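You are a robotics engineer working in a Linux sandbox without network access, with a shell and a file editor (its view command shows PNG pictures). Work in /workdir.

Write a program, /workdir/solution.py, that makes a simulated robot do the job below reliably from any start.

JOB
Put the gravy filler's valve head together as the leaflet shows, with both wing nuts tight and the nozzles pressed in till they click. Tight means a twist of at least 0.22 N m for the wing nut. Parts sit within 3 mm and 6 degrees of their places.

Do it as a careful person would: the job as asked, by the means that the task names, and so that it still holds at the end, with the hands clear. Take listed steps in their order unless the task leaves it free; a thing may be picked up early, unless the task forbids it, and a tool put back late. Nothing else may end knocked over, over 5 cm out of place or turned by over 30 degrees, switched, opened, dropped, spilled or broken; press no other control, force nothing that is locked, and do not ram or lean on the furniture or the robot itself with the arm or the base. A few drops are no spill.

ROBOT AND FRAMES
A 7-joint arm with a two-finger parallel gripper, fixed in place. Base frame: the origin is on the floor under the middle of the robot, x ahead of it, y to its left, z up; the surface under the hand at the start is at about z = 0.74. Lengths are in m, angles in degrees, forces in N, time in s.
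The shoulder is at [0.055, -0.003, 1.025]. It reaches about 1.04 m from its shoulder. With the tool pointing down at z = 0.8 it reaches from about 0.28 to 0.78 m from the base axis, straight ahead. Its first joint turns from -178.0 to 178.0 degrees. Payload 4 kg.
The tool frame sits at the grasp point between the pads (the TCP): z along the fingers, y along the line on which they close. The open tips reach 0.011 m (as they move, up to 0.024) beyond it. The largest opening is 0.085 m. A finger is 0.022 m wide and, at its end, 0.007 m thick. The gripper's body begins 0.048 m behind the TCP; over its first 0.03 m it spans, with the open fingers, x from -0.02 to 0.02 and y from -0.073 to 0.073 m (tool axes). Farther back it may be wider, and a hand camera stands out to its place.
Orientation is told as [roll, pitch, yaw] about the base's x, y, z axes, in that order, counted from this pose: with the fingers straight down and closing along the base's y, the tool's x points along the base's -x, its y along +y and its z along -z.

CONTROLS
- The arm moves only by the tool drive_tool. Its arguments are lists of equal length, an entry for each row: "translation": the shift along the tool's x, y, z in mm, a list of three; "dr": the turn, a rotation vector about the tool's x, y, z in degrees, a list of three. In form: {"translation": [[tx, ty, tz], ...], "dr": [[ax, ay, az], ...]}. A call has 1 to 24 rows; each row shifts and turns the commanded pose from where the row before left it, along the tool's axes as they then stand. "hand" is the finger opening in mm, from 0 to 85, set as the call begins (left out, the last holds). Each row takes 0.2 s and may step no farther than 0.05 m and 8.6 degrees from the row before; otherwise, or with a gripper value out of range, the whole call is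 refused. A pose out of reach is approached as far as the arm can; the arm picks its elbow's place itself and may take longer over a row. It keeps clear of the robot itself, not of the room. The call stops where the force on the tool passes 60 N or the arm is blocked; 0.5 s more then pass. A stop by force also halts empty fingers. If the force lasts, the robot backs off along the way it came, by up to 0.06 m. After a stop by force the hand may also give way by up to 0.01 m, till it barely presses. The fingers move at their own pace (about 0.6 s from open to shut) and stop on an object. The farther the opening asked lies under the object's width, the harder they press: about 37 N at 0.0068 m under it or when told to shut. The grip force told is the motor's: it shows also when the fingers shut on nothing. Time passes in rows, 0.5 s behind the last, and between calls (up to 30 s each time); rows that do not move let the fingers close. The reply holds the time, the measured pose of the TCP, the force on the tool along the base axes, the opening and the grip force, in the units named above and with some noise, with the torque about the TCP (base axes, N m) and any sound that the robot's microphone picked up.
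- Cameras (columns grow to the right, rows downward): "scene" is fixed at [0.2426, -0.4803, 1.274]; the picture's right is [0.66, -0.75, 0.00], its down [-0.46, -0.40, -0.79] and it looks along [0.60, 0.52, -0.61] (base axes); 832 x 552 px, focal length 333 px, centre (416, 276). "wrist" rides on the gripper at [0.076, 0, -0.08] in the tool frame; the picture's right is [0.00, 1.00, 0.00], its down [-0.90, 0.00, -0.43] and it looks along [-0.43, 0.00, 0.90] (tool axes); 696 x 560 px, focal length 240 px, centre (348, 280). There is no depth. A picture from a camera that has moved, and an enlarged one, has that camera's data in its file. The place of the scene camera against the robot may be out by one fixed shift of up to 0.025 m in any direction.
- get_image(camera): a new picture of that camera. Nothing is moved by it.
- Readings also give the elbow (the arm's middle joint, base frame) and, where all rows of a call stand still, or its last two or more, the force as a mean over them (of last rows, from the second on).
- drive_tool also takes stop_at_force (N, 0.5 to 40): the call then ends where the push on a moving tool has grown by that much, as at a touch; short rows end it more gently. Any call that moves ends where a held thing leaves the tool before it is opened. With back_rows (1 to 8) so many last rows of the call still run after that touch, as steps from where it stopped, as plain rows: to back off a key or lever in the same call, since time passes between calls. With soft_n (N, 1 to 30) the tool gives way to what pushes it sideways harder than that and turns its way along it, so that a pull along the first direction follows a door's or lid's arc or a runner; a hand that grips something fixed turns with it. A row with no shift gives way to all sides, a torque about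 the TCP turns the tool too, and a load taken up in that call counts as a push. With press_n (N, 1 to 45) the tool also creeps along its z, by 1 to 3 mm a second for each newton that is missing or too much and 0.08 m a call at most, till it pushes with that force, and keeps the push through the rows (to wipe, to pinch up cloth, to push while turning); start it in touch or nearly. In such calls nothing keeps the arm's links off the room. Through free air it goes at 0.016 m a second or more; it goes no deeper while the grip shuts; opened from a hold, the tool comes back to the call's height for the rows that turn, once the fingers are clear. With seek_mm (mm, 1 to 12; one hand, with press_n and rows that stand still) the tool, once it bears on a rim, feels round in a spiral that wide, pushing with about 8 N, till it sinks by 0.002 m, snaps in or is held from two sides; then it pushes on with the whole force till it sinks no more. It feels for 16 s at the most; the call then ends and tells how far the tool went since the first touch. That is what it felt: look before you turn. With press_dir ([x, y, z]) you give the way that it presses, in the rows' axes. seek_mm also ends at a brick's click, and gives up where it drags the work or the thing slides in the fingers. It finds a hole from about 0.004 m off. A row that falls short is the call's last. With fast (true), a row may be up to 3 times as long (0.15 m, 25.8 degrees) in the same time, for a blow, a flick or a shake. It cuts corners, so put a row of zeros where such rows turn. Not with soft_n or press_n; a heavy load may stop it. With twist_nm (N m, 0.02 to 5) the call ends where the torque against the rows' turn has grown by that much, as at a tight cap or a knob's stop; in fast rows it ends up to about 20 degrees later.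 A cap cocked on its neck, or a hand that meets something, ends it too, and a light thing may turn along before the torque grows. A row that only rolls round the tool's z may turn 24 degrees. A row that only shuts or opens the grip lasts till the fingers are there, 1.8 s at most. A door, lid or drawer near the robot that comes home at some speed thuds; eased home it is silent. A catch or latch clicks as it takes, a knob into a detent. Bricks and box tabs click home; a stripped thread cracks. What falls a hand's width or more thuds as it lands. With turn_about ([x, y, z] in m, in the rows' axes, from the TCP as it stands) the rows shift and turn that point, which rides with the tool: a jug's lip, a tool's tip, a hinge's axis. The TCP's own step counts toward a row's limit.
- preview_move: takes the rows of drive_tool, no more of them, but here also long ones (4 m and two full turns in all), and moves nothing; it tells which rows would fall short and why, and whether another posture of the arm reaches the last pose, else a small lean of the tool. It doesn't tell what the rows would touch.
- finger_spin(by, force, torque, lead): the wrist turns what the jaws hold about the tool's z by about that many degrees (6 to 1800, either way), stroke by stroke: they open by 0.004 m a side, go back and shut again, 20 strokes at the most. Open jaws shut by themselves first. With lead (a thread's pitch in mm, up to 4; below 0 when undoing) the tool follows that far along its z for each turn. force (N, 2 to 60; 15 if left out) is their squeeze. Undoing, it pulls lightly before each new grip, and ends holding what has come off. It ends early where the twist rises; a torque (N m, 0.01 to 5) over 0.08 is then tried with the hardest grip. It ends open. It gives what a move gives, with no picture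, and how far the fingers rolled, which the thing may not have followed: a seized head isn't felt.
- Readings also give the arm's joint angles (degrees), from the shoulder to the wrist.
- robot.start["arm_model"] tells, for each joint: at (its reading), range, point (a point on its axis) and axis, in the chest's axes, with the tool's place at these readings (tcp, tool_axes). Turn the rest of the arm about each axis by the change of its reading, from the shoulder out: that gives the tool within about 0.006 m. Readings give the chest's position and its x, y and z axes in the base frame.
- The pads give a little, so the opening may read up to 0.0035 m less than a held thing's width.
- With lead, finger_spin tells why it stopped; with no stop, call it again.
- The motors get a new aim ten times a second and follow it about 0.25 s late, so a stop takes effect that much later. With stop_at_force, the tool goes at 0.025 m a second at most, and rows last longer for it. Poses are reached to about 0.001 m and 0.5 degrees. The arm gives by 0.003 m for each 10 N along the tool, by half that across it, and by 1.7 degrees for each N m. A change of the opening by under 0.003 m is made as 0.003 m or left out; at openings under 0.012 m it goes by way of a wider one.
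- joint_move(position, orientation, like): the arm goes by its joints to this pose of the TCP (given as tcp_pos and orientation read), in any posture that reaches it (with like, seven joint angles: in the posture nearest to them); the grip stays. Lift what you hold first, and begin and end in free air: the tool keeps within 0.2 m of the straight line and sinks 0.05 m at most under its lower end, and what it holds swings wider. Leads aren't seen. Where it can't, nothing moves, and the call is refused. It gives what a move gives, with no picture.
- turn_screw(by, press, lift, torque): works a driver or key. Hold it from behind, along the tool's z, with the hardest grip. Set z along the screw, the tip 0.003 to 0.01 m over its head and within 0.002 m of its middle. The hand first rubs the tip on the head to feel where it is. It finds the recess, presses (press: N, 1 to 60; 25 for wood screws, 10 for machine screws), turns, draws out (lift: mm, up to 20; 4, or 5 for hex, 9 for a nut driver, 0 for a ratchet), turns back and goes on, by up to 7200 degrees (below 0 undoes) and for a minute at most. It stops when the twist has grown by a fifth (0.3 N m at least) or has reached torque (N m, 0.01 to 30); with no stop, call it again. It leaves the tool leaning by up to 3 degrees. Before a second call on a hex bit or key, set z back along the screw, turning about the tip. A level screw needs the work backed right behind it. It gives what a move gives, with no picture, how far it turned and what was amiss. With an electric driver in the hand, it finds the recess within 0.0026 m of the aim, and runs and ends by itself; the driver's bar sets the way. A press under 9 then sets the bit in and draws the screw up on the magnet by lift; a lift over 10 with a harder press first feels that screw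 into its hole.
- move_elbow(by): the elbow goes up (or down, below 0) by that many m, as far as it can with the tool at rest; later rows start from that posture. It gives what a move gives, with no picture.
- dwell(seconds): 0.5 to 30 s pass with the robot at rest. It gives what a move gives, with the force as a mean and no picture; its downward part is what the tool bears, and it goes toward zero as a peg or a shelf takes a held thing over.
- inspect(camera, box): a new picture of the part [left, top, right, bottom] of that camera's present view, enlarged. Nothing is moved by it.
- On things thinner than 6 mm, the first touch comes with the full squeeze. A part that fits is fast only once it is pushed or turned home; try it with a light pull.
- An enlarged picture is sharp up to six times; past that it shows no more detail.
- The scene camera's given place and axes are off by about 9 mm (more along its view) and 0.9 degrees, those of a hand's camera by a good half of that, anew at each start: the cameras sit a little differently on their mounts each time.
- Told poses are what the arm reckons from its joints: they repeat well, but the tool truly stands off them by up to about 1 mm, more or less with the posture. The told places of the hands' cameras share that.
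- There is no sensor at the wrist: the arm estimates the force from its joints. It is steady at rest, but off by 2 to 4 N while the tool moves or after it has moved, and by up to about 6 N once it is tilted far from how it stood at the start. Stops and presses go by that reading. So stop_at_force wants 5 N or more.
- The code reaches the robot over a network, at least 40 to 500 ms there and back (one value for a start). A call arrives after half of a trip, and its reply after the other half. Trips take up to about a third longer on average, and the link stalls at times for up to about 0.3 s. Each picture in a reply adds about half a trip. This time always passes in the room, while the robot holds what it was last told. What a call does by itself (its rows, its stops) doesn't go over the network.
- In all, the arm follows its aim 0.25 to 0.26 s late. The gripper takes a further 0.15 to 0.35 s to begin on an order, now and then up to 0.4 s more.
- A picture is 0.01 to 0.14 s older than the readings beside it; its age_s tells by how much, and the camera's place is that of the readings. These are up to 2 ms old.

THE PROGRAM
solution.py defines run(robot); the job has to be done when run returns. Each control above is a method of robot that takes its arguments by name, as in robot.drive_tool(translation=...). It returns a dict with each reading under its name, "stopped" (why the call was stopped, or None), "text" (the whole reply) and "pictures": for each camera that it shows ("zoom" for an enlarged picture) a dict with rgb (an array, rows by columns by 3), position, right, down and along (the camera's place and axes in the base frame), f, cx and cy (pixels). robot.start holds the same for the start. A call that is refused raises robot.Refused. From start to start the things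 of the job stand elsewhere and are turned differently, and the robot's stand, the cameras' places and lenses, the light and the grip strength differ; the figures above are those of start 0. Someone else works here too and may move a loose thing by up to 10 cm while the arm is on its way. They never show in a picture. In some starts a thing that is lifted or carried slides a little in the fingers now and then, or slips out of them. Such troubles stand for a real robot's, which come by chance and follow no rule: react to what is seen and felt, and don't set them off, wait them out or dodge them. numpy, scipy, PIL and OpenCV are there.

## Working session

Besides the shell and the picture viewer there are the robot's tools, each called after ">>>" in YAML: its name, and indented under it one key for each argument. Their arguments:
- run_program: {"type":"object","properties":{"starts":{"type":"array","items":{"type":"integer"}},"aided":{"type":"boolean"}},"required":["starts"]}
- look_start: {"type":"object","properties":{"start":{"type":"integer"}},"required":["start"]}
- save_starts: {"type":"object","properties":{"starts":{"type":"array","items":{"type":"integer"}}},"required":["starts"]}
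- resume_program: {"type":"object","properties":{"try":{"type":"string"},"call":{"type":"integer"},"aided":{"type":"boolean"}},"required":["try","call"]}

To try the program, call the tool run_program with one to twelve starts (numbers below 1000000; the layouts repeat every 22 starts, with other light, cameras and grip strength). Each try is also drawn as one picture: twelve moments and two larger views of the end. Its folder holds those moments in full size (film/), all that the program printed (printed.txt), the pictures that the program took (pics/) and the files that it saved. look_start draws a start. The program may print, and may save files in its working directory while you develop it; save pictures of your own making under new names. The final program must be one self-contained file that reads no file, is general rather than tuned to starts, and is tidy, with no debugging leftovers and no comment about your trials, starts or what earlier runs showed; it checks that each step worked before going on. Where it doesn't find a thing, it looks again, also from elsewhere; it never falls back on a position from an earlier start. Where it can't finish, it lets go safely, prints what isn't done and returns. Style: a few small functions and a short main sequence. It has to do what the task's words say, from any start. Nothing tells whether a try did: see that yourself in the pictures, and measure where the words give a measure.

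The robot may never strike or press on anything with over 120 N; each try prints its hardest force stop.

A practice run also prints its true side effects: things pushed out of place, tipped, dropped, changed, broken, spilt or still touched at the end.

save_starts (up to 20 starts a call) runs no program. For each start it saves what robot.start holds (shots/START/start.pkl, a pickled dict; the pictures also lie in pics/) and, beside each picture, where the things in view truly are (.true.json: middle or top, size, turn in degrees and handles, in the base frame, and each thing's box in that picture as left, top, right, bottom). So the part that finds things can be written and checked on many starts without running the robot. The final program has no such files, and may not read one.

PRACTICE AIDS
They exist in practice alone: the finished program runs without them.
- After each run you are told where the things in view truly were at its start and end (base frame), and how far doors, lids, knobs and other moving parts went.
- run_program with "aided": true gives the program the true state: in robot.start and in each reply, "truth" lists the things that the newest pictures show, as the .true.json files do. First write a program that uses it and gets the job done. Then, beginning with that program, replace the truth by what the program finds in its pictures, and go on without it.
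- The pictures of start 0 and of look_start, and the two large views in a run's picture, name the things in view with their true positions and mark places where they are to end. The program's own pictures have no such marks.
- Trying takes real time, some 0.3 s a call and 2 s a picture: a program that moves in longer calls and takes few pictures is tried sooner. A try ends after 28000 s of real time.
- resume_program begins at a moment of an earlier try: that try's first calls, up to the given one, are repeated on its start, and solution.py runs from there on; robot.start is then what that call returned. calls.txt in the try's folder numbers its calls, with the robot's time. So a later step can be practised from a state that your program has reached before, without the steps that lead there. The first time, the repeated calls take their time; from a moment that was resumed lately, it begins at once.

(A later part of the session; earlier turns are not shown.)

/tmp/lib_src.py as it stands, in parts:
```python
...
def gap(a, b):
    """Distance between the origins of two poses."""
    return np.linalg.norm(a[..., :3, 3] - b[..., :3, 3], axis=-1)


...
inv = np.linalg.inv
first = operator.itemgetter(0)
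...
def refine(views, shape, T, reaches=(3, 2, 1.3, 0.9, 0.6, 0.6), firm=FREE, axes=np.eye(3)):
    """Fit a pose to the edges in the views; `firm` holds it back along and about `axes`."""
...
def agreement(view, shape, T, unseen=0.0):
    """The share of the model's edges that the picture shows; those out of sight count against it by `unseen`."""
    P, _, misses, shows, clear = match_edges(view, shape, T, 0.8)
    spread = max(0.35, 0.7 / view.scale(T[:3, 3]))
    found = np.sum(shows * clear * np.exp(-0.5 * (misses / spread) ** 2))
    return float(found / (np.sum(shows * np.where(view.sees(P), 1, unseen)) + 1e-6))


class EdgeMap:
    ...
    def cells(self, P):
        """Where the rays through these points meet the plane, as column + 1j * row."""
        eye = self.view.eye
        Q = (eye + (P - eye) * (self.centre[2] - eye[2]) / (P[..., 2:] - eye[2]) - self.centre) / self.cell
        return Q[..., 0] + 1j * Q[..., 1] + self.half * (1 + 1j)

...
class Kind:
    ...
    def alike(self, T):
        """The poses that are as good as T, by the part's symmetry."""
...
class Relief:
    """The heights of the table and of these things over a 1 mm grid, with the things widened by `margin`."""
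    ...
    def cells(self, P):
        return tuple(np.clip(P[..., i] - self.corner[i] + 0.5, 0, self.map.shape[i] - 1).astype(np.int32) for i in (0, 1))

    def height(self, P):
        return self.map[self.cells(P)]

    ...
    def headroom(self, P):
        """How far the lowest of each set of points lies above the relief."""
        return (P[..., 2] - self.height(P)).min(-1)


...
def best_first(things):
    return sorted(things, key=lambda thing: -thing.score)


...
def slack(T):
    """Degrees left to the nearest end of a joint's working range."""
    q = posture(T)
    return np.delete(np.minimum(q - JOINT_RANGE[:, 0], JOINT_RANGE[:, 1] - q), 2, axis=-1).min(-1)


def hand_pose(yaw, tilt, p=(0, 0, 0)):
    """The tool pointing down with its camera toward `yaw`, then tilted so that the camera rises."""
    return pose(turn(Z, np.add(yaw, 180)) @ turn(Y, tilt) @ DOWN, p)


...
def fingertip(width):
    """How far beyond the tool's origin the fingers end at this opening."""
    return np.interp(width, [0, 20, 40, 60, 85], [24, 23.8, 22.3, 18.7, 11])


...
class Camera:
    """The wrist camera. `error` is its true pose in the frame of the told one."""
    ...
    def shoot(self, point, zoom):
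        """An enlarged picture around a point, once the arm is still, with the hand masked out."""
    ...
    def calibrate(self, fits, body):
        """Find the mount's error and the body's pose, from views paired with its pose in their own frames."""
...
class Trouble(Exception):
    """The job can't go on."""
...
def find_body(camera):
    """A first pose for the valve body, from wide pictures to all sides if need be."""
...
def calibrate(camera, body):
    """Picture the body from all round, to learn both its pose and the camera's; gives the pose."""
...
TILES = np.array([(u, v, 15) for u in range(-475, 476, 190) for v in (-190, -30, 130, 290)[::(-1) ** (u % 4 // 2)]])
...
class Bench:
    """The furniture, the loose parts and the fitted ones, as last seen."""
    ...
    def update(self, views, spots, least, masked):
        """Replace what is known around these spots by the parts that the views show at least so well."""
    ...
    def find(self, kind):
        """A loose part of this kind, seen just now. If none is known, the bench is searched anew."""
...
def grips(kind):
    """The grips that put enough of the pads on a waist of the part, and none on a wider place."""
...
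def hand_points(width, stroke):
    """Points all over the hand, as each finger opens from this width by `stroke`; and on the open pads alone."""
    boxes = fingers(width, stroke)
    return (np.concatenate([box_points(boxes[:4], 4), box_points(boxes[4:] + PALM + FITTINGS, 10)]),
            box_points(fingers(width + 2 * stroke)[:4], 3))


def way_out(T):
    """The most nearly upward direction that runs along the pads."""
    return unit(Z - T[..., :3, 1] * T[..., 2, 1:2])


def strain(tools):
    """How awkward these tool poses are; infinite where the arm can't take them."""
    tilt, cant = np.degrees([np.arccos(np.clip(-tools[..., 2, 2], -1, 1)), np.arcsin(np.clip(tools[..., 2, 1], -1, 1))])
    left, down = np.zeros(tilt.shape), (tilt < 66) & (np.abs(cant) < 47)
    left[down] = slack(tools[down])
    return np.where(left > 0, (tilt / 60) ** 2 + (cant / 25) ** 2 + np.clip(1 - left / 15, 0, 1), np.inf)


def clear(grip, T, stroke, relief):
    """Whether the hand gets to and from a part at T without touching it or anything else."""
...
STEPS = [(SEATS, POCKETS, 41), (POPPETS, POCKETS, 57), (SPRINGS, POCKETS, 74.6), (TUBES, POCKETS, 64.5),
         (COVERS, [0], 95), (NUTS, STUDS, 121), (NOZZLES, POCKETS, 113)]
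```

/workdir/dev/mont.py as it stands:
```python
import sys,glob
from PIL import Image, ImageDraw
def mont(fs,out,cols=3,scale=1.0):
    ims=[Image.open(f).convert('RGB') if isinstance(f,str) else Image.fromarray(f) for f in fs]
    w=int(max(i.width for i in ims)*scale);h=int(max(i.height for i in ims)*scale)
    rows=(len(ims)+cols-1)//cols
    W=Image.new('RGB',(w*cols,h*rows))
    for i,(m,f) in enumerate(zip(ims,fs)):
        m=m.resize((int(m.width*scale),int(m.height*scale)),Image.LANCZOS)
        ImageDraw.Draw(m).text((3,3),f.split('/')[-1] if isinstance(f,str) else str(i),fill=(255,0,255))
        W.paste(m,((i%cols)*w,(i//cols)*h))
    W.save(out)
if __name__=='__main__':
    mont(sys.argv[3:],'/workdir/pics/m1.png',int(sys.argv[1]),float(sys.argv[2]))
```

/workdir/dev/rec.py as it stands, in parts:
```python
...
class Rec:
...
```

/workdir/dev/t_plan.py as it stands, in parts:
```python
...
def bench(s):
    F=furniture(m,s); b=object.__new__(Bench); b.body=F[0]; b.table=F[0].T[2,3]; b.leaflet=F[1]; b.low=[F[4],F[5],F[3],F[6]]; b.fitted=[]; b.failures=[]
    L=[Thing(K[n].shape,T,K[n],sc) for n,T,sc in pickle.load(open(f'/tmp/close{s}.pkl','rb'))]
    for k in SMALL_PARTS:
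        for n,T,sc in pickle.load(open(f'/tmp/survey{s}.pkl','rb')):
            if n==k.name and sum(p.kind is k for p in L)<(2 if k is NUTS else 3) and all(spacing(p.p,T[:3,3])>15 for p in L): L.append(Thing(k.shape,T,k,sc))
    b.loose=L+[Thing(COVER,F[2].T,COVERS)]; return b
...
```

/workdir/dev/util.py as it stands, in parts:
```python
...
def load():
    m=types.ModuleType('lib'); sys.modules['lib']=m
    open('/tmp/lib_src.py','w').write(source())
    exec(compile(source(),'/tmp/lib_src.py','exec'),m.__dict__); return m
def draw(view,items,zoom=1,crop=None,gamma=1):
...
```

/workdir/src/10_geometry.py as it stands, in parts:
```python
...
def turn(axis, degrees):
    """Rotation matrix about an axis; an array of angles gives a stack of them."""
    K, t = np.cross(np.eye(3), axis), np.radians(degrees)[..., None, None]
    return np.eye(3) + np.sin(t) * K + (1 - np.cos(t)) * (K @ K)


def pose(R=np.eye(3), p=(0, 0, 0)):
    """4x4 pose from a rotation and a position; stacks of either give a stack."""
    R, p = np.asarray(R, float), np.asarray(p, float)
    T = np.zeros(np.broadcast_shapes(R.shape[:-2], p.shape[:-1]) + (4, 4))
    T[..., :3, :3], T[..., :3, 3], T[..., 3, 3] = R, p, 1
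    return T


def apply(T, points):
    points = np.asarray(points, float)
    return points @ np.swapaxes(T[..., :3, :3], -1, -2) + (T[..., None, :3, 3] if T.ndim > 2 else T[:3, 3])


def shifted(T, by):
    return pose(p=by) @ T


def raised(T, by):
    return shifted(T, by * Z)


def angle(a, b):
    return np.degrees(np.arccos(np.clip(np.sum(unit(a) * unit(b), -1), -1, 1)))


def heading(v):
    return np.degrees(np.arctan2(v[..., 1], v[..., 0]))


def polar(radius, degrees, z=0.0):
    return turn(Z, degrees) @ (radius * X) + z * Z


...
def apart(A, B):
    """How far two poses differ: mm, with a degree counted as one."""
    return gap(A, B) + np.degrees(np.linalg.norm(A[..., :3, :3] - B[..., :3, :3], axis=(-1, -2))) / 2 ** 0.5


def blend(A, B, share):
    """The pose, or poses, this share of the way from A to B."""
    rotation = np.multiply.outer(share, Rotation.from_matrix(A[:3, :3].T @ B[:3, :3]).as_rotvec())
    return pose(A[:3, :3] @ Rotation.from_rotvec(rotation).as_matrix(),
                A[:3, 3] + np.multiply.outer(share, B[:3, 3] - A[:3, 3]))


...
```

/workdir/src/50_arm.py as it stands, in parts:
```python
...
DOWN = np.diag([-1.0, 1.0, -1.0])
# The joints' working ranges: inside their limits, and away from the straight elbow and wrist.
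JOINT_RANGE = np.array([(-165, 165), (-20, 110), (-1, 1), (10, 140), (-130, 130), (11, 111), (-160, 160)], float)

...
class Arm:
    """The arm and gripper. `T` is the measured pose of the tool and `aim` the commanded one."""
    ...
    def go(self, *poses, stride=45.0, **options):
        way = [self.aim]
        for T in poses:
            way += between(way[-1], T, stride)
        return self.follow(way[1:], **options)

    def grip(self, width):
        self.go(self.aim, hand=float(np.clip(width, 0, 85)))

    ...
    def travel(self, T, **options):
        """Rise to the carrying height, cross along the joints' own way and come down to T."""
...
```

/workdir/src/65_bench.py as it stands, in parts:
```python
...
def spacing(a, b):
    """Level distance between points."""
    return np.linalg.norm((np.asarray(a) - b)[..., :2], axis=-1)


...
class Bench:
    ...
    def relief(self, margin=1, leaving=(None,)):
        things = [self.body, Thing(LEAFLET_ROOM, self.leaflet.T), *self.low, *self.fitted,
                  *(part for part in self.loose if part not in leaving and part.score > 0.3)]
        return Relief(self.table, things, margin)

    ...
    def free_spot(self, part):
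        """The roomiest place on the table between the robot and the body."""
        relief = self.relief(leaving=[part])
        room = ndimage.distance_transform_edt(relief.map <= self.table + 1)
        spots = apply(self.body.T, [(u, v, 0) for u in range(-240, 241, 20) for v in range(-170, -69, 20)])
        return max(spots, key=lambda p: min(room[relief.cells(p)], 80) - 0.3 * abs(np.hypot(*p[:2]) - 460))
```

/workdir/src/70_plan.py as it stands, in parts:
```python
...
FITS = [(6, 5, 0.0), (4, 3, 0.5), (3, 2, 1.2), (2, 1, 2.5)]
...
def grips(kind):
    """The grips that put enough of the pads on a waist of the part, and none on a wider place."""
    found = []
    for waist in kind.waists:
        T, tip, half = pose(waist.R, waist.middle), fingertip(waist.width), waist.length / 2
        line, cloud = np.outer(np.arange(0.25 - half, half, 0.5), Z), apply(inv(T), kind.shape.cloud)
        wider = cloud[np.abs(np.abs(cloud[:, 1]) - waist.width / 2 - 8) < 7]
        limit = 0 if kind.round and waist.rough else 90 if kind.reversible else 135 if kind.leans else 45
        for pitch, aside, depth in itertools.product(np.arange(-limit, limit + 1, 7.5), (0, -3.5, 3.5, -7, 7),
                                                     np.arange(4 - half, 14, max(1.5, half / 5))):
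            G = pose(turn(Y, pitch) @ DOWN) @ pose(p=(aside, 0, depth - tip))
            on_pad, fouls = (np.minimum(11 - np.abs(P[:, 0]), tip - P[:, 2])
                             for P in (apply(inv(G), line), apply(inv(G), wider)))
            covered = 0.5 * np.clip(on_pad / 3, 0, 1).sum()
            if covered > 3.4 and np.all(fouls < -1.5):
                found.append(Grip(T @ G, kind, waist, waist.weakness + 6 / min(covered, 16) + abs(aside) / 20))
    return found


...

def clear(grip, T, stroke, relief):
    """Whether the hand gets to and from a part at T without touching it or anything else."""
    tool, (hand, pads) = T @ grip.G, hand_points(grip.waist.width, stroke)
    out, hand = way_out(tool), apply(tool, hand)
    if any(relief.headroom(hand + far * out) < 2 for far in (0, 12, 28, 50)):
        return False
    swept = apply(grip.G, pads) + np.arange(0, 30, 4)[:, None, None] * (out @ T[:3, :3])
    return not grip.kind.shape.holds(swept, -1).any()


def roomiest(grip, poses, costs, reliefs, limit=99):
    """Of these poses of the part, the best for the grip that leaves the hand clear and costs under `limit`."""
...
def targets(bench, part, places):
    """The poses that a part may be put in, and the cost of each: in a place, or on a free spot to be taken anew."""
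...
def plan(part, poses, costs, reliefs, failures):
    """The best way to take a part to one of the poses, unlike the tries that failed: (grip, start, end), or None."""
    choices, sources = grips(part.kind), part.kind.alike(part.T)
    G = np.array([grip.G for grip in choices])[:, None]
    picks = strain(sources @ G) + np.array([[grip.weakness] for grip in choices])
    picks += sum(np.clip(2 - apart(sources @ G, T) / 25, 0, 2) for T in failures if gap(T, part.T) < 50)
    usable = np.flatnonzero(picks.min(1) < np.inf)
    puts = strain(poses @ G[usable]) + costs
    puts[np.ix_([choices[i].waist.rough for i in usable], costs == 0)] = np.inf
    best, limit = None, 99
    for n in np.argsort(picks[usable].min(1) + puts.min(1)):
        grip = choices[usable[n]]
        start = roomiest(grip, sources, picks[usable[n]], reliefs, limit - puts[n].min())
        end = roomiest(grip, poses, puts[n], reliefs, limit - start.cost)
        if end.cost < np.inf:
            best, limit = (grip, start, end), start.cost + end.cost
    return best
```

```bash
cd /workdir && cat > /tmp/t.py <<'EOF'
import sys; sys.path.insert(0,'/workdir/dev')
from t_plan import *
st=pickle.load(open('shots/0/start.pkl','rb')); print([j['range'] for j in st['arm_model']['joints']] if 'joints' in st['arm_model'] else st['arm_model'])
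yaws=np.arange(-180,180,15); print(' '*16,' '.join(f'{y:4d}' for y in yaws))
for r,z in ((400,770),(460,770),(550,770),(550,860)):
    for t in (-60,-45,-30,30,45,60):
        print(f'r{r} z{z} t{t:4d} ',' '.join(f'{max(-9,slack(hand_pose(y,t,(r,0,z)))):4.0f}' for y in yaws))
EOF
python3 /tmp/t.py
```

```text
{'at': [-57.67, 18.14, -93.71, 88.0, 18.11, 93.08, 144.8], 'range': [[-175.0, 175.0], [-126.0, 126.0], [-175.0, 175.0], [2.0, 145.0], [-175.0, 175.0], [-117.0, 117.0], [-175.0, 175.0]], 'point': [[0.06, 0.0, -0.1284], [0.0555, -0.0029, 0.0], [0.0851, -0.0616, 0.1999], [0.1165, -0.1121, 0.4018], [0.2829, 0.0129, 0.4149], [0.3692, 0.0741, 0.4206], [0.369, 0.0742, 0.2531]], 'axis': [[0.0, 0.0, 1.0], [0.8449, 0.5349, 0.0], [-0.1665, 0.263, -0.9503], [-0.562, 0.7666, 0.3106], [-0.8156, -0.5762, -0.0533], [-0.5771, 0.8167, 0.0002], [0.0005, 0.0001, 1.0]], 'slides': [False, False, False, False, False, False, False], 'tcp': [0.369, 0.0742, 0.1111], 'tool_axes': [[-1.0, -0.0008, 0.0005], [-0.0008, 1.0, -0.0001], [-0.0005, -0.0001, -1.0]]}
                 -180 -165 -150 -135 -120 -105  -90  -75  -60  -45  -30  -15    0   15   30   45   60   75   90  105  120  135  150  165
r400 z770 t -60    -9   -9   -9   -2   10   22   33   35   27   20   14   11    9   11   14   20   27   35   33   22   10   -2   -9   -9
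r400 z770 t -45    -9   -9   -9   -5    5   16   25   34   42   37   32   29   28   29   32   37   42   34   25   16    5   -5   -9   -9
r400 z770 t -30    -9   -9   -9   -3    4   12   19   26   32   37   40   43   43   43   40   37   32   26   19   12    4   -3   -9   -9
r400 z770 t  30    -9   -9   -8   -2    2    5    5    1   -9   -9   -9   -9   -9   -9   -9   -9   -9    1    5    5    2   -2   -8   -9
r400 z770 t  45    -9   -9   -9   -5   -3   -2   -5   -9   -9   -5   -9   -9   -9   -9   -9   -5   -9   -9   -5   -2   -3   -5   -9   -9
r400 z770 t  60    -9   -9   -9   -6   -5   -6   -9   -9   -9   -2   -9   -9   -9   -9   -9   -2   -9   -9   -9   -6   -5   -6   -9   -9
r460 z770 t -60    -9   -9   -6    5   18   30   39   29   20   11    4   -2   -3   -2    4   11   20   29   39   30   18    5   -6   -9
r460 z770 t -45    -9   -9   -6    4   14   25   35   44   36   28   23   19   18   19   23   28   36   44   35   25   14    4   -6   -9
r460 z770 t -30    -9   -9   -1    7   14   22   30   37   44   46   42   39   38   39   42   46   44   37   30   22   14    7   -1   -9
r460 z770 t  30    -9   -9   -5    2    7   12   14   13    7   -5   -9   -9   -9   -9   -9   -5    7   13   14   12    7    2   -5   -9
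r460 z770 t  45    -9   -9   -6   -1    3    4    3   -2   -9   -9   -6   -9   -9   -9   -6   -9   -9   -2    3    4    3   -1   -6   -9
r460 z770 t  60    -9   -9   -6   -1    1    1   -2   -9   -9   -2   -6   -9   -9   -9   -6   -2   -9   -9   -2    1    1   -1   -6   -9
r550 z770 t -60    -9   -9    2   18   31   43   32   20    7   -8   -9   -9   -9   -9   -9   -8    7   20   32   43   31   18    2   -9
r550 z770 t -45    -9   -9    1   18   29   41   46   35   24   14    5   -1   -4   -1    5   14   24   35   46   41   29   18    1   -9
r550 z770 t -30    -9   -9   10   15   23   32   42   49   41   34   28   25   23   25   28   34   41   49   42   32   23   15   10   -9
r550 z770 t  30    -9   -9   -1    7   14   21   26   29   23   15   10   -9   -9   -9   10   15   23   29   26   21   14    7   -1   -9
r550 z770 t  45    -9   -9   -1    6   11   14   15   12    5   -7   -9   -9   -9   -9   -9   -7    5   12   15   14   11    6   -1   -9
r550 z770 t  60    -9   -9   -9   -8    7   12    9    3   -8   -9   -7   -9   -9   -9   -7   -9   -8    3    9   12    7   -8   -9   -9
r550 z860 t -60    -9   -9    4   16   29   38   27   15    2   -9   -9   -9   -9   -9   -9   -9    2   15   27   38   29   16    4   -9
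r550 z860 t -45    -9   -9   10   19   30   41   39   27   17    6   -2   -9   -9   -9   -2    6   17   27   39   41   30   19   10   -9
r550 z860 t -30    -9   -0   10   21   31   41   49   40   32   24   19   15   14   15   19   24   32   40   49   41   31   21   10   -0
r550 z860 t  30    -9   -9    1   10   18   26   33   40   31   21   10   -0   -9   -0   10   21   31   40   33   26   18   10    1   -9
r550 z860 t  45    -9   -9   -2    6   15   20   22   23   20   14    3   -9   -9   -9    3   14   20   23   22   20   15    6   -2   -9
r550 z860 t  60    -9   -9   -9   -9    2   15   15   11    4   -8   -9   -9   -9   -9   -9   -8    4   11   15   15    2   -9   -9   -9
```

```bash
cd /workdir && python3 - <<'EOF'
p='src/65_bench.py'; s=open(p).read()
s=s.replace("for u in range(-240, 241, 20) for v in range(-170, -69, 20)])","for u in range(-400, 401, 20) for v in range(-150, -69, 20)])")
s=s.replace("min(room[relief.cells(p)], 80) - 0.3 * abs(np.hypot(*p[:2]) - 460))","min(room[relief.cells(p)], 80) - 0.3 * abs(np.hypot(*p[:2]) - 540))")
open(p,'w').write(s)
p='src/50_arm.py'; s=open(p).read()
s=s.replace("(-130, 130), (11, 111), (-160, 160)","(-140, 140), (11, 111), (-165, 165)")
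open(p,'w').write(s)
EOF
cat > /tmp/t.py <<'EOF'
import sys; sys.path.insert(0,'/workdir/dev')
from t_plan import *
import collections
for s,c in ((14,(380,-301)),(17,(497,-217)),(20,(612,-132)),(2,(617,171)),(12,(-112,-762)),(12,(-47,-769)),(13,(772,-369)),(4,(755,-368)),(7,(506,-283)),(8,(826,-456)),(9,(909,-330)),(17,(841,-178)),(21,(836,-263)),(17,(547,235))):
    b=bench(s); p=min(b.loose,key=lambda p:spacing(p.p[:2],c)); b.loose=[o for o in b.loose if o.kind is NOZZLES or o.kind is NUTS or p.kind is POPPETS]
    R=b.relief(1,[p]); C=collections.defaultdict(lambda:[0,0,0,-99]); src=p.kind.alike(p.T); ch=grips(p.kind); S=strain(src@np.array([g.G for g in ch])[:,None])
    for i,j in np.argwhere(S<np.inf):
        g=ch[i]; tool=src[j]@g.G; hand,pads=hand_points(g.waist.width,2); out=way_out(tool); h=apply(tool,hand); c_=C[g.waist.width]; c_[0]+=1
        hr=min(R.headroom(h+f*out) for f in (0,12,28)); c_[3]=max(c_[3],round(float(hr),1))
        if hr>=2:
            c_[1]+=1; c_[2]+=clear(g,src[j],2,R)
    print(s,p.kind.name,round(angle(p.T[:3,2],Z)),'axis-az',round((heading(p.T[:3,2])-heading(p.p)+180)%360-180),dict(C),b.free_spot(p).round())
EOF
OMP_NUM_THREADS=1 python3 /tmp/t.py
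```

```text
14 wing nut 90 axis-az 62 {42.3: [751, 0, 0, -2.0], 10.3: [27, 0, 0, -5.4]} [400. 370. 740.]
17 wing nut 90 axis-az -165 {42.3: [581, 0, 0, -1.0], 10.3: [52, 0, 0, -1.2]} [420. 340. 740.]
20 wing nut 90 axis-az -129 {42.3: [1261, 0, 0, 0.5], 10.3: [101, 15, 15, 7.5]} [420. 341. 741.]
2 wing nut 90 axis-az 106 {42.3: [1330, 0, 0, -27.2], 10.3: [108, 2, 2, 3.6]} [480. 261. 740.]
12 wing nut 0 axis-az -93 {42.3: [534, 0, 0, -1.4], 18.7: [648, 0, 0, -10.8], 10.3: [72, 0, 0, -4.9]} [ 340. -419.  740.]
12 wing nut 90 axis-az -109 {10.3: [30, 0, 0, -14.0]} [ 340. -419.  740.]
13 wing nut 90 axis-az 33 {42.3: [528, 0, 0, -1.0], 10.3: [16, 0, 0, -0.8]} [401. 370. 740.]
4 wing nut 90 axis-az 146 {42.3: [462, 0, 0, -3.4], 10.3: [26, 0, 0, -15.1]} [400. 370. 740.]
7 wing nut 71 axis-az 84 {42.3: [681, 0, 0, 0.8], 10.3: [129, 0, 0, -1.2]} [ 421. -339.  740.]
8 nozzle 90 axis-az -77 {25: [1128, 0, 0, 0.2], 44: [100, 0, 0, -18.8]} [ 439. -320.  740.]
9 nozzle 90 axis-az -43 {25: [678, 0, 0, -5.6]} [ 471. -190.  740.]
17 nozzle 90 axis-az 11 {25: [2512, 0, 0, -1.8]} [420. 340. 740.]
21 nozzle 90 axis-az 91 {25: [1671, 0, 0, 0.2]} [440. 310. 740.]
17 poppet 62 axis-az 152 {24: [7005, 0, 0, -18.3], 10: [1454, 0, 0, -9.9], 38: [480, 0, 0, -9.1]} [420. 340. 740.]
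```

```bash
cd /workdir && python3 - <<'EOF'
p='src/70_plan.py'; s=open(p).read()
s=s.replace('''        for pitch, aside, depth in itertools.product(np.arange(-limit, limit + 1, 7.5), (0, -3.5, 3.5, -7, 7),
                                                     np.arange(4 - half, 14, max(1.5, half / 5))):
            G = pose(turn(Y, pitch) @ DOWN) @ pose(p=(aside, 0, depth - tip))
''','''        for pitch, roll, aside, depth in itertools.product(
                np.arange(-limit, limit + 1, 7.5), (0, 180)[:1 + waist.rough], (0, -3.5, 3.5, -7, 7, -8.5, 8.5),
                np.arange(4 - half, 14, max(1.5, half / 5))):
            G = pose(turn(Y, pitch) @ DOWN @ turn(Z, roll)) @ pose(p=(aside, 0, depth - tip))
''')
s+='''

def drag_shifts(bench, part):
    """Level shifts that are open to a hemmed-in or distant part, the most freeing first."""
    relief, cloud = bench.relief(0, [part]), part.cloud[::5]
    room = ndimage.distance_transform_edt(relief.map < cloud[:, 2].min() + 3)

    def overlap(shift):
        return np.sum(cloud[:, 2] < relief.height(cloud + shift) - 2)

    def gain(shift):
        return min(room[relief.cells(cloud + shift)].min(), 30) - 0.5 * max(np.hypot(*(part.p + shift)[:2]), 650)

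    return sorted((shift for far in (40, 20) for shift in polar(far, np.arange(0, 360, 15))
                   if all(overlap(share * shift) <= overlap(0) + 2 for share in (0.15, 0.3, 0.6, 1))), key=gain)[::-1]


def drag_plan(bench, part):
    """A pose with the shut fingers on top of the part, and a shift to draw it by; or None."""
    own, relief, hand = Relief(bench.table, [part], 0), bench.relief(2, [part]), hand_points(0, 0)[0]
    tools = np.array([hand_pose(heading(part.p) + yaw, tilt) @ pose(p=(x, y, -fingertip(0)))
                      for yaw in range(-135, 136, 15) for tilt in range(-30, 51, 10)
                      for x in range(-12, 13, 4) for y in (-8, -4, 0, 4, 8)])
    tools = shifted(tools, np.r_[part.p[:2], part.cloud[:, 2].max()])
    costs = strain(tools) + spacing(apply(tools, [fingertip(0) * Z])[:, 0], part.p) / 8 + repeats(tools, bench.failures)
    for shift in drag_shifts(bench, part)[:6]:
        for T in tools[np.argsort(costs)[:np.sum(costs < np.inf)]]:
            points = apply(T, hand)
            gaps = points[:, 2] - own.height(points)
            T, points, touch = raised(T, -gaps.min()), points - gaps.min() * Z, points[gaps < gaps.min() + 1]
            if (own.height(touch).min() > bench.table + 6 and min(slack(T), slack(shifted(T, shift))) > 0
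                    and all(relief.headroom(points + share * shift) > 2 for share in (0, 0.3, 0.6, 1))):
                return T, shift
'''
s=s.replace('''    picks += sum(np.clip(2 - apart(sources @ G, T) / 25, 0, 2) for T in failures if gap(T, part.T) < 50)
''','''    picks += repeats(sources @ G, failures)
''')
s=s.replace('''def clear(grip''','''def repeats(tools, failures):
    """A cost for tool poses that are like those of tries that failed."""
    return sum(np.clip(2 - apart(tools, T) / 25, 0, 2) for T in failures if gap(tools, T).min() < 50)


def clear(grip''')
open(p,'w').write(s)

p='src/50_arm.py'; s=open(p).read()
s=s.replace('''    def grip(self, width):''','''    def ease(self, T, stride=5.0, force=8):
        """Go straight toward T until something is touched, allowing for how far the arm stands off its aim."""
        return self.go(shifted(T, self.aim[:3, 3] - self.T[:3, 3]), stride=stride, stop_at_force=force)

    def grip(self, width):''')
open(p,'w').write(s)
EOF
cat > src/80_moves.py <<'EOF'


# ---------------------------------------------------------------- handling parts

HOVER = 50.0   # how far from a grip or a place the hand waits and looks


def close_up(camera, T, shape):
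    """A picture filled by a part at T, from where the hand is."""
    far = gap(camera.arm.T @ camera.mount, T)
    return camera.shoot(T[:3, 3], np.clip(far / (1.2 * shape.radius + 18), 1, 6))


def take(bench, grip, start):
    """Pick up the part that was seen at the start of a move; gives its pose in the tool's frame, or None."""
    arm, kind = bench.arm, grip.kind
    out = way_out(start.T @ grip.G)
    if arm.travel(shifted(start.T @ grip.G, HOVER * out), hand=start.opening):
        return None
    view = close_up(bench.camera, start.T, kind.shape)
    T = refine([view], kind.shape, start.T, (2, 1.3, 0.9, 0.6), (10, 10, 60, 1e5, 1e5, 1e4))
    if agreement(view, kind.shape, T) < 0.25:
        return None
    tool = T @ grip.G
    if not (arm.ease(shifted(tool, 12 * out)) or arm.ease(tool, 3)) or gap(arm.T, tool) < 2:
        hold = shifted(inv(grip.G), (inv(arm.T) @ tool)[:3, 3] * (1, 0, 1))
        arm.grip(grip.waist.width - 9)
        if abs(arm.width - grip.waist.width) < 2.5 and not arm.go(shifted(arm.aim, HOVER * out), stride=5, stop_at_force=20):
            return hold
    arm.grip(start.opening)
    arm.go(shifted(tool, HOVER * out))


def in_hand(camera, kind, hold):
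    """The held part's pose in the tool's frame as the camera shows it, or None."""
    view = close_up(camera, camera.arm.T @ hold, kind.shape)

    def fit(x, z, pitch):
        guess = view.tool @ pose(turn(Y, pitch) @ hold[:3, :3], hold[:3, 3] + (x, 0, z))
        T = refine([view], kind.shape, guess, firm=(1, 3, 1, 1e6, 100, 1e6), axes=view.tool[:3, :3])
        return agreement(view, kind.shape, T), T

    score, T = fit(0, 0, 0)
    if score < 0.45:
        score, T = max((fit(*slide) for slide in itertools.product((0, -5, 5), (0, -4, 4, 8), (0, -15, 15))), key=first)
    seen = inv(view.tool) @ T
    seen[1, 3] = hold[1, 3]
    return None if score < 0.3 else seen if apart(seen, hold) > 4 else blend(hold, seen, 0.5)


def let_go(arm, opening):
    """Stop pressing, open the fingers and rise."""
    arm.go(arm.T)
    arm.grip(opening)
    arm.go(raised(arm.aim, HOVER), stride=15)


def set_down(bench, hold, end):
    """Lower the held part onto the table at the end of a move, and let go of it."""
    arm, tool = bench.arm, end.T @ inv(hold)
    if not arm.travel(raised(tool, HOVER)):
        arm.ease(raised(tool, 8)) or arm.ease(raised(tool, -3), 1.5, 5)
    let_go(arm, end.opening)


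def insert(bench, kind, hold, end):
    """Slide the held part down into its place, feeling for it if it catches; tells whether it got there."""
    arm, tool = bench.arm, end.T @ inv(hold)

    def short():
        return arm.T[2, 3] - tool[2, 3]

    arm.ease(raised(tool, kind.entry + 5)) or arm.ease(raised(tool, -1.5), 1.5, 6)
    if 1.5 < short() < kind.entry + 3:
        arm.go(arm.aim, press_n=10, seek_mm=4, press_dir=(-Z @ arm.T[:3, :3]).tolist())
    return short() < 1.5


def in_place(bench, kind, T):
    """Whether the camera, from where the hand is, shows such a part at T."""
    view = close_up(bench.camera, T, kind.shape)
    seen = refine([view], kind.shape, T, (1.3, 0.9, 0.6), (1, 1, 5, 1e3, 1e3, 100))
    return agreement(view, kind.shape, seen) > 0.25 and gap(seen, T) < 3


def drag(bench, part):
    """Draw a part out into the open with the shut fingers on top of it."""
    arm, way = bench.arm, drag_plan(bench, part)
    bench.failures.append(way[0] if way else part.T)
    if way and not arm.travel(raised(way[0], HOVER), hand=0):
        arm.ease(raised(way[0], 8)) or arm.ease(raised(way[0], -2.5), 1.5, 9)
        arm.go(shifted(arm.aim, way[1]), stride=4, stop_at_force=25)
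        arm.go(raised(arm.aim, HOVER), stride=15)
        part.T = shifted(part.T, 0.7 * way[1])


def advance(bench, kind, places):
    """Bring one part of this kind into one of the places, or a step nearer to it; gives the place that it filled."""
    arm, part = bench.arm, bench.find(kind)
    poses, costs = targets(bench, part, places)
    reliefs = [bench.relief(margin, [part]) for _, margin, _ in FITS]
    move = plan(part, poses, costs, reliefs, bench.failures)
    if move is None:
        return drag(bench, part)
    grip, start, end = move
    hold = take(bench, grip, start)
    if hold is None:
        bench.failures.append(start.T @ grip.G)
        return None
    place = next((T for T in places if gap(T, end.T) < 1), None)
    if place is not None and not arm.travel(raised(end.T @ inv(hold), HOVER)):
        seen = in_hand(bench.camera, kind, hold)
        if seen is not None and insert(bench, kind, seen, end):
            let_go(arm, end.opening)
            part.T = end.T
            if in_place(bench, kind, end.T):
                bench.loose.remove(part)
                bench.fitted.append(part)
                return place
            return None
        end = roomiest(grip, poses[costs > 0], (strain(poses @ grip.G) + costs)[costs > 0], reliefs)
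    if abs(arm.width - grip.waist.width) < 4:
        set_down(bench, hold, end)
    part.T = arm.T @ hold if abs(arm.width - end.opening) > 2 else end.T


def fit(bench, kind, xs, height):
    """Bring a part of this kind into each of its places."""
    places = [bench.body.T @ pose(p=(x, 0, height)) for x in xs]
    for _ in range(8 + 6 * len(xs)):
        filled = advance(bench, kind, places)
        places = [T for T in places if T is not filled]
        if not places:
            return
    raise Trouble(f"a {kind.name} won't go into its place")
EOF
cat > dev/live.py <<'EOF'
"dev harness: runs src with logging wrappers"
import sys,time,pickle,os; sys.path.insert(0,'/workdir/dev')
import numpy as np, cv2
from util import load,draw
from rec import Rec
def setup(robot):
    m=load(); r=Rec(robot); r.truth={}; LOG=open('log.txt','w'); n=[0]
    def say(*a):
        LOG.write(f"c{r.n} "+' '.join(str(np.round(x,2).tolist() if isinstance(x,(np.ndarray,float,np.floating)) else x) for x in a)+'\n'); LOG.flush()
    m.say=say; m.rec=r
    def note(rep):
        for t in rep.get('truth') or []:
            c=1000*np.array(t['centre']); r.truth={k:v for k,v in r.truth.items() if k[0]!=t['name'] or np.linalg.norm(np.array(k[1])-c)>14}; r.truth[(t['name'],tuple(c))]=t
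    oi=r.inspect
    def insp(**k):
        rep=oi(**k); note(rep); r.last_truth=rep.get('truth') or []; return rep
    r.inspect=insp
    def true(kind,p):
        L=[t for t in r.last_truth if kind.name in t['name']]
        if not L: return ''
        t=min(L,key=lambda t:np.linalg.norm(1000*np.array(t['centre'])-p)); return f"true{(1000*np.array(t['centre'])-p).round(1).tolist()} t{t['tilt']}"
    m.true=true
    def wrap(o,name,after):
        f=getattr(o,name)
        def g(*a,**k):
            t=time.process_time(); res=f(*a,**k); after(res,time.process_time()-t,*a); return res
        setattr(o,name,g)
    tilt=lambda T:int(round(float(m.angle(T[:3,2],m.Z)))); down=lambda T:180-tilt(T)
    def snap(tag,view,items):
        n[0]+=1; cv2.imwrite(f'v{n[0]:03d}_{tag}.jpg',draw(view,items)[...,::-1])
    m.snap=snap; last={}
    wrap(m.Camera,'shoot',lambda v,t,*a:last.update(view=v))
    wrap(m,'agreement',lambda s,t,view,shape,T,*a:last.update(fit=(s,shape,T),best=max(last.get('best',(0,)),(s,shape,T),key=m.first)))
    wrap(m,'close_up',lambda v,t,*a:last.update(cu=v,best=(0,)))
    wrap(m,'calibrate',lambda T,t,*a:say('body',T[:3,3],m.heading(T[:3,0]),f'{t:.0f}s'))
    wrap(m.Bench,'__init__',lambda _,t,b,*a:say('bench',f'{t:.0f}s',[round(x.score,2) for x in (b.leaflet,*b.low)],[(p.kind.name[:3],round(p.score,2)) for k in (*m.SMALL_PARTS,m.COVERS) for p in m.best_first(b.loose) if p.kind is k]))
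    def found(p,t,b,k): say('FIND',k.name,p.p.round(),'t',tilt(p.T),'s',p.score,true(k,p.p),f'{t:.0f}s'); snap('find',last['view'],[(q.shape,q.T,(0,255,0) if q is p else (255,0,255)) for q in b.loose if m.spacing(q.p,p.p)<110]+[(q.shape,q.T,(0,255,255)) for q in b.low])
    wrap(m.Bench,'find',found)
    wrap(m,'plan',lambda x,t,*a:say(' plan',None) if x is None else say(' plan w',x[0].waist.width,'tilts',down(x[1].T@x[0].G),down(x[2].T@x[0].G),'open',x[1].opening,x[2].opening,'cost',x[1].cost,x[2].cost,'to',x[2].T[:3,3].round(),tilt(x[2].T),f'{t:.0f}s'))
    def took(h,t,b,g,st):
        s,shape,T=last['fit']; say(' take',h is not None,'agree',s,'moved',T[:3,3]-st.T[:3,3],'w',b.arm.width); snap('take',last['cu'],[(shape,T)])
    wrap(m,'take',took)
    def inh(h,t,cam,k,h0):
        s,shape,T=last['best']; seen=m.inv(last['cu'].tool)@T; v=m.Rotation.from_matrix(seen[:3,:3]@h0[:3,:3].T).as_rotvec(degrees=True)
        tr=[x for x in r.last_truth if k.name in x['name']]; e=min((m.apply(m.inv(last['cu'].tool),1000*np.array(x['centre']))-h0[:3,3] for x in tr),key=np.linalg.norm,default=np.zeros(0))
        say(' hand',h is not None,'agree',s,'d',(seen-h0)[:3,3].round(1),'pitch',round(v[1],1),'true',e.round(1)); snap('hand',last['cu'],[(shape,T)])
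    wrap(m,'in_hand',inh)
    wrap(m,'insert',lambda ok,t,b,k,h,e:say(' insert',ok,((b.arm.T@h)[:3,3]-e.T[:3,3]).round(1),b.arm.reply['contact_force'],'SEEK' if 'feel' in b.arm.reply['text'] or 'first touch' in b.arm.reply['text'] else ''))
    def inp(ok,t,b,k,T):
        s,shape,S=last['fit']; say(' placed',ok,'agree',s,(S-T)[:3,3].round(1),true(k,T[:3,3])); snap('placed',last['cu'],[(shape,S)])
    wrap(m,'in_place',inp)
    wrap(m,'set_down',lambda _,t,b,h,e:say(' set down'))
    wrap(m,'drag_plan',lambda x,t,*a:say(' DRAG',None if x is None else (down(x[0]),x[1].round().tolist()),f'{t:.0f}s'))
    wrap(m.Arm,'travel',lambda st,t,a,*r_:say(' TRAVEL STOP',st,a.T[:3,3].round()) if st else None)
    wrap(m.Arm,'jump',lambda st,t,a,*r_:say(' jump'))
    wrap(m.Bench,'sweep',lambda st,t,b,tile,*r_:say(' sweep',tile) if len(b.fitted) or b.failures else None)
    return m,r
EOF
cat > solution.py <<'EOF'
import sys; sys.path.insert(0,'/workdir/dev')
from live import setup
def run(robot):
    m,r=setup(robot)
    cam=m.Camera(m.Arm(r)); bench=m.Bench(cam,m.calibrate(cam,m.find_body(cam)))
    import pickle
    for kind,xs,h in m.STEPS[:6]:
        m.fit(bench,kind,xs,h)
        pickle.dump(dict(error=cam.error,mount=cam.mount,body=bench.body.T),open('state.pkl','wb'))
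EOF
python3 -c "
import sys; sys.path.insert(0,'dev')
from util import *
m=load(); print(m.TILES[:9].tolist())"
```

```text
[[-475, -190, 15], [-475, -30, 15], [-475, 130, 15], [-475, 290, 15], [-285, 290, 15], [-285, 130, 15], [-285, -30, 15], [-285, -190, 15], [-95, -190, 15]]
```

>>> run_program:
  starts: [0,3]
  aided: true

```text
start 0: the program crashed; ended at 248 s after 123 calls; force stops 0; side effects: none; picture: runs/019_start0/film.png
truly, at the start (base frame, m): valve seat middle [0.616, 0.265, 0.769], turned 89.0 degrees; valve seat middle [0.486, 0.42, 0.751], turned -177.0 degrees; valve seat middle [0.744, 0.173, 0.758], turned 67.0 degrees; poppet middle [0.743, 0.445, 0.759], turned -62.0 degrees; poppet middle [0.461, 0.184, 0.759], turned -74.0 degrees; poppet middle [0.441, 0.084, 0.759], turned -107.0 degrees; spring middle [0.771, 0.318, 0.753], turned 102.0 degrees; spring middle [0.491, 0.286, 0.753], turned -49.0 degrees; spring middle [0.761, 0.029, 0.753], turned 95.0 degrees; sight tube middle [0.466, -0.301, 0.783], turned 147.0 degrees; sight tube middle [0.54, -0.429, 0.765], turned 62.0 degrees; sight tube middle [0.595, -0.334, 0.783], turned -101.0 degrees; head cover middle [0.701, 0.013, 0.758], turned 89.0 degrees; wing nut middle [0.766, -0.294, 0.749], turned 98.0 degrees; wing nut middle [0.618, -0.175, 0.752], turned -5.0 degrees; nozzle middle [0.676, -0.174, 0.752], turned 84.0 degrees
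truly, at the end (base frame, m): valve seat middle [0.616, 0.265, 0.769], turned 89.0 degrees; valve seat middle [0.486, 0.42, 0.751], turned -177.0 degrees; valve seat middle [0.744, 0.173, 0.758], turned 67.0 degrees; poppet middle [0.743, 0.445, 0.759], turned -62.0 degrees; poppet middle [0.461, 0.184, 0.759], turned -74.0 degrees; poppet middle [0.441, 0.084, 0.759], turned -107.0 degrees; spring middle [0.771, 0.318, 0.753], turned 102.0 degrees; spring middle [0.491, 0.286, 0.753], turned -49.0 degrees; spring middle [0.761, 0.029, 0.753], turned 95.0 degrees; sight tube middle [0.466, -0.301, 0.783], turned 147.0 degrees; sight tube middle [0.54, -0.429, 0.765], turned 62.0 degrees; sight tube middle [0.595, -0.334, 0.783], turned -101.0 degrees; head cover middle [0.701, 0.013, 0.758], turned 89.0 degrees; wing nut middle [0.766, -0.294, 0.749], turned 98.0 degrees; wing nut middle [0.618, -0.175, 0.752], turned -5.0 degrees; nozzle middle [0.676, -0.174, 0.752], turned 84.0 degrees
Traceback (most recent call last):
  File "solution.py", line 8, in run
    m.fit(bench,kind,xs,h)
    ~~~~~^^^^^^^^^^^^^^^^^
  File "/tmp/lib_src.py", line 1319, in fit
    filled = advance(bench, kind, places)
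  File "/tmp/lib_src.py", line 1294, in advance
    hold = take(bench, grip, start)
  File "/workdir/dev/live.py", line 26, in g
    t=time.process_time(); res=f(*a,**k); after(res,time.process_time()-t,*a); return res
                               ~^^^^^^^^
  File "/tmp/lib_src.py", line 1206, in take
    if arm.travel(shifted(start.T @ grip.G, HOVER * out), hand=start.opening):
       ~~~~~~~~~~^^^^^^^^^^^^^^^^^^^^^^^^^^^^^^^^^^^^^^^^^^^^^^^^^^^^^^^^^^^^
  File "/workdir/dev/live.py", line 26, in g
    t=time.process_time(); res=f(*a,**k); after(res,time.process_time()-t,*a); return res
                               ~^^^^^^^^
  File "/tmp/lib_src.py", line 750, in travel
    self.jump(B)
    ~~~~~~~~~^^^
  File "/workdir/dev/live.py", line 26, in g
    t=time.process_time(); res=f(*a,**k); after(res,time.process_time()-t,*a); return res
                               ~^^^^^^^^
  File "/tmp/lib_src.py", line 740, in jump
    self.note(self.robot.joint_move(position=(T[:3, 3] / 1000).tolist(), orientation=angles.tolist(),
              ~~~~~~~~~~~~~~~~~~~~~^^^^^^^^^^^^^^^^^^^^^^^^^^^^^^^^^^^^^^^^^^^^^^^^^^^^^^^^^^^^^^^^^^
  File "/workdir/dev/rec.py", line 9, in call
    s.n+=1; r=fn(**kw)
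              ~~^^^^^^
Refused: it found no way there; nothing moved

start 3: the program crashed; ended at 500 s after 237 calls; force stops 0; side effects: none; picture: runs/019_start3/film.png
truly, at the start (base frame, m): valve seat middle [0.677, 0.338, 0.769], turned -76.0 degrees; valve seat middle [0.614, 0.442, 0.751], turned -169.0 degrees; valve seat middle [0.579, 0.276, 0.769], turned -173.0 degrees; poppet middle [0.567, 0.142, 0.763], turned 4.0 degrees; poppet middle [0.411, 0.222, 0.759], turned 68.0 degrees; poppet middle [0.813, 0.382, 0.759], turned 177.0 degrees; spring middle [0.754, 0.167, 0.753], turned 51.0 degrees; spring middle [0.77, 0.241, 0.753], turned 134.0 degrees; spring middle [0.497, 0.436, 0.753], turned 55.0 degrees; sight tube middle [0.629, -0.329, 0.783], turned 33.0 degrees; sight tube middle [0.801, -0.301, 0.76], turned -82.0 degrees; sight tube middle [0.49, -0.181, 0.765], turned 146.0 degrees; head cover middle [0.717, -0.01, 0.758], turned -106.0 degrees; wing nut middle [0.632, -0.273, 0.767], turned 9.0 degrees; wing nut middle [0.477, -0.077, 0.749], turned 136.0 degrees; nozzle middle [0.416, -0.209, 0.752], turned -56.0 degrees
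truly, at the end (base frame, m): valve seat middle [0.55, -0.056, 0.781], turned 157.0 degrees; valve seat middle [0.55, 0.056, 0.781], turned -140.0 degrees; valve seat middle [0.55, 0.0, 0.781], turned 8.0 degrees; poppet middle [0.567, 0.142, 0.763], turned 4.0 degrees; poppet middle [0.411, 0.222, 0.759], turned 68.0 degrees; poppet middle [0.813, 0.382, 0.759], turned 177.0 degrees; spring middle [0.754, 0.167, 0.753], turned 51.0 degrees; spring middle [0.77, 0.241, 0.753], turned 134.0 degrees; spring middle [0.497, 0.436, 0.753], turned 55.0 degrees; sight tube middle [0.629, -0.329, 0.783], turned 33.0 degrees; sight tube middle [0.801, -0.301, 0.76], turned -82.0 degrees; sight tube middle [0.49, -0.181, 0.765], turned 146.0 degrees; head cover middle [0.717, -0.01, 0.758], turned -106.0 degrees; wing nut middle [0.632, -0.273, 0.767], turned 9.0 degrees; wing nut middle [0.477, -0.077, 0.749], turned 136.0 degrees; nozzle middle [0.416, -0.209, 0.752], turned -56.0 degrees
Traceback (most recent call last):
  File "solution.py", line 8, in run
    m.fit(bench,kind,xs,h)
    ~~~~~^^^^^^^^^^^^^^^^^
  File "/tmp/lib_src.py", line 1319, in fit
    filled = advance(bench, kind, places)
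  File "/tmp/lib_src.py", line 1294, in advance
    hold = take(bench, grip, start)
  File "/workdir/dev/live.py", line 26, in g
    t=time.process_time(); res=f(*a,**k); after(res,time.process_time()-t,*a); return res
                               ~^^^^^^^^
  File "/tmp/lib_src.py", line 1206, in take
    if arm.travel(shifted(start.T @ grip.G, HOVER * out), hand=start.opening):
       ~~~~~~~~~~^^^^^^^^^^^^^^^^^^^^^^^^^^^^^^^^^^^^^^^^^^^^^^^^^^^^^^^^^^^^
  File "/workdir/dev/live.py", line 26, in g
    t=time.process_time(); res=f(*a,**k); after(res,time.process_time()-t,*a); return res
                               ~^^^^^^^^
  File "/tmp/lib_src.py", line 750, in travel
    self.jump(B)
    ~~~~~~~~~^^^
  File "/workdir/dev/live.py", line 26, in g
    t=time.process_time(); res=f(*a,**k); after(res,time.process_time()-t,*a); return res
                               ~^^^^^^^^
  File "/tmp/lib_src.py", line 740, in jump
    self.note(self.robot.joint_move(position=(T[:3, 3] / 1000).tolist(), orientation=angles.tolist(),
              ~~~~~~~~~~~~~~~~~~~~~^^^^^^^^^^^^^^^^^^^^^^^^^^^^^^^^^^^^^^^^^^^^^^^^^^^^^^^^^^^^^^^^^^
  File "/workdir/dev/rec.py", line 9, in call
    s.n+=1; r=fn(**kw)
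              ~~^^^^^^
Refused: it found no way there; nothing moved
```

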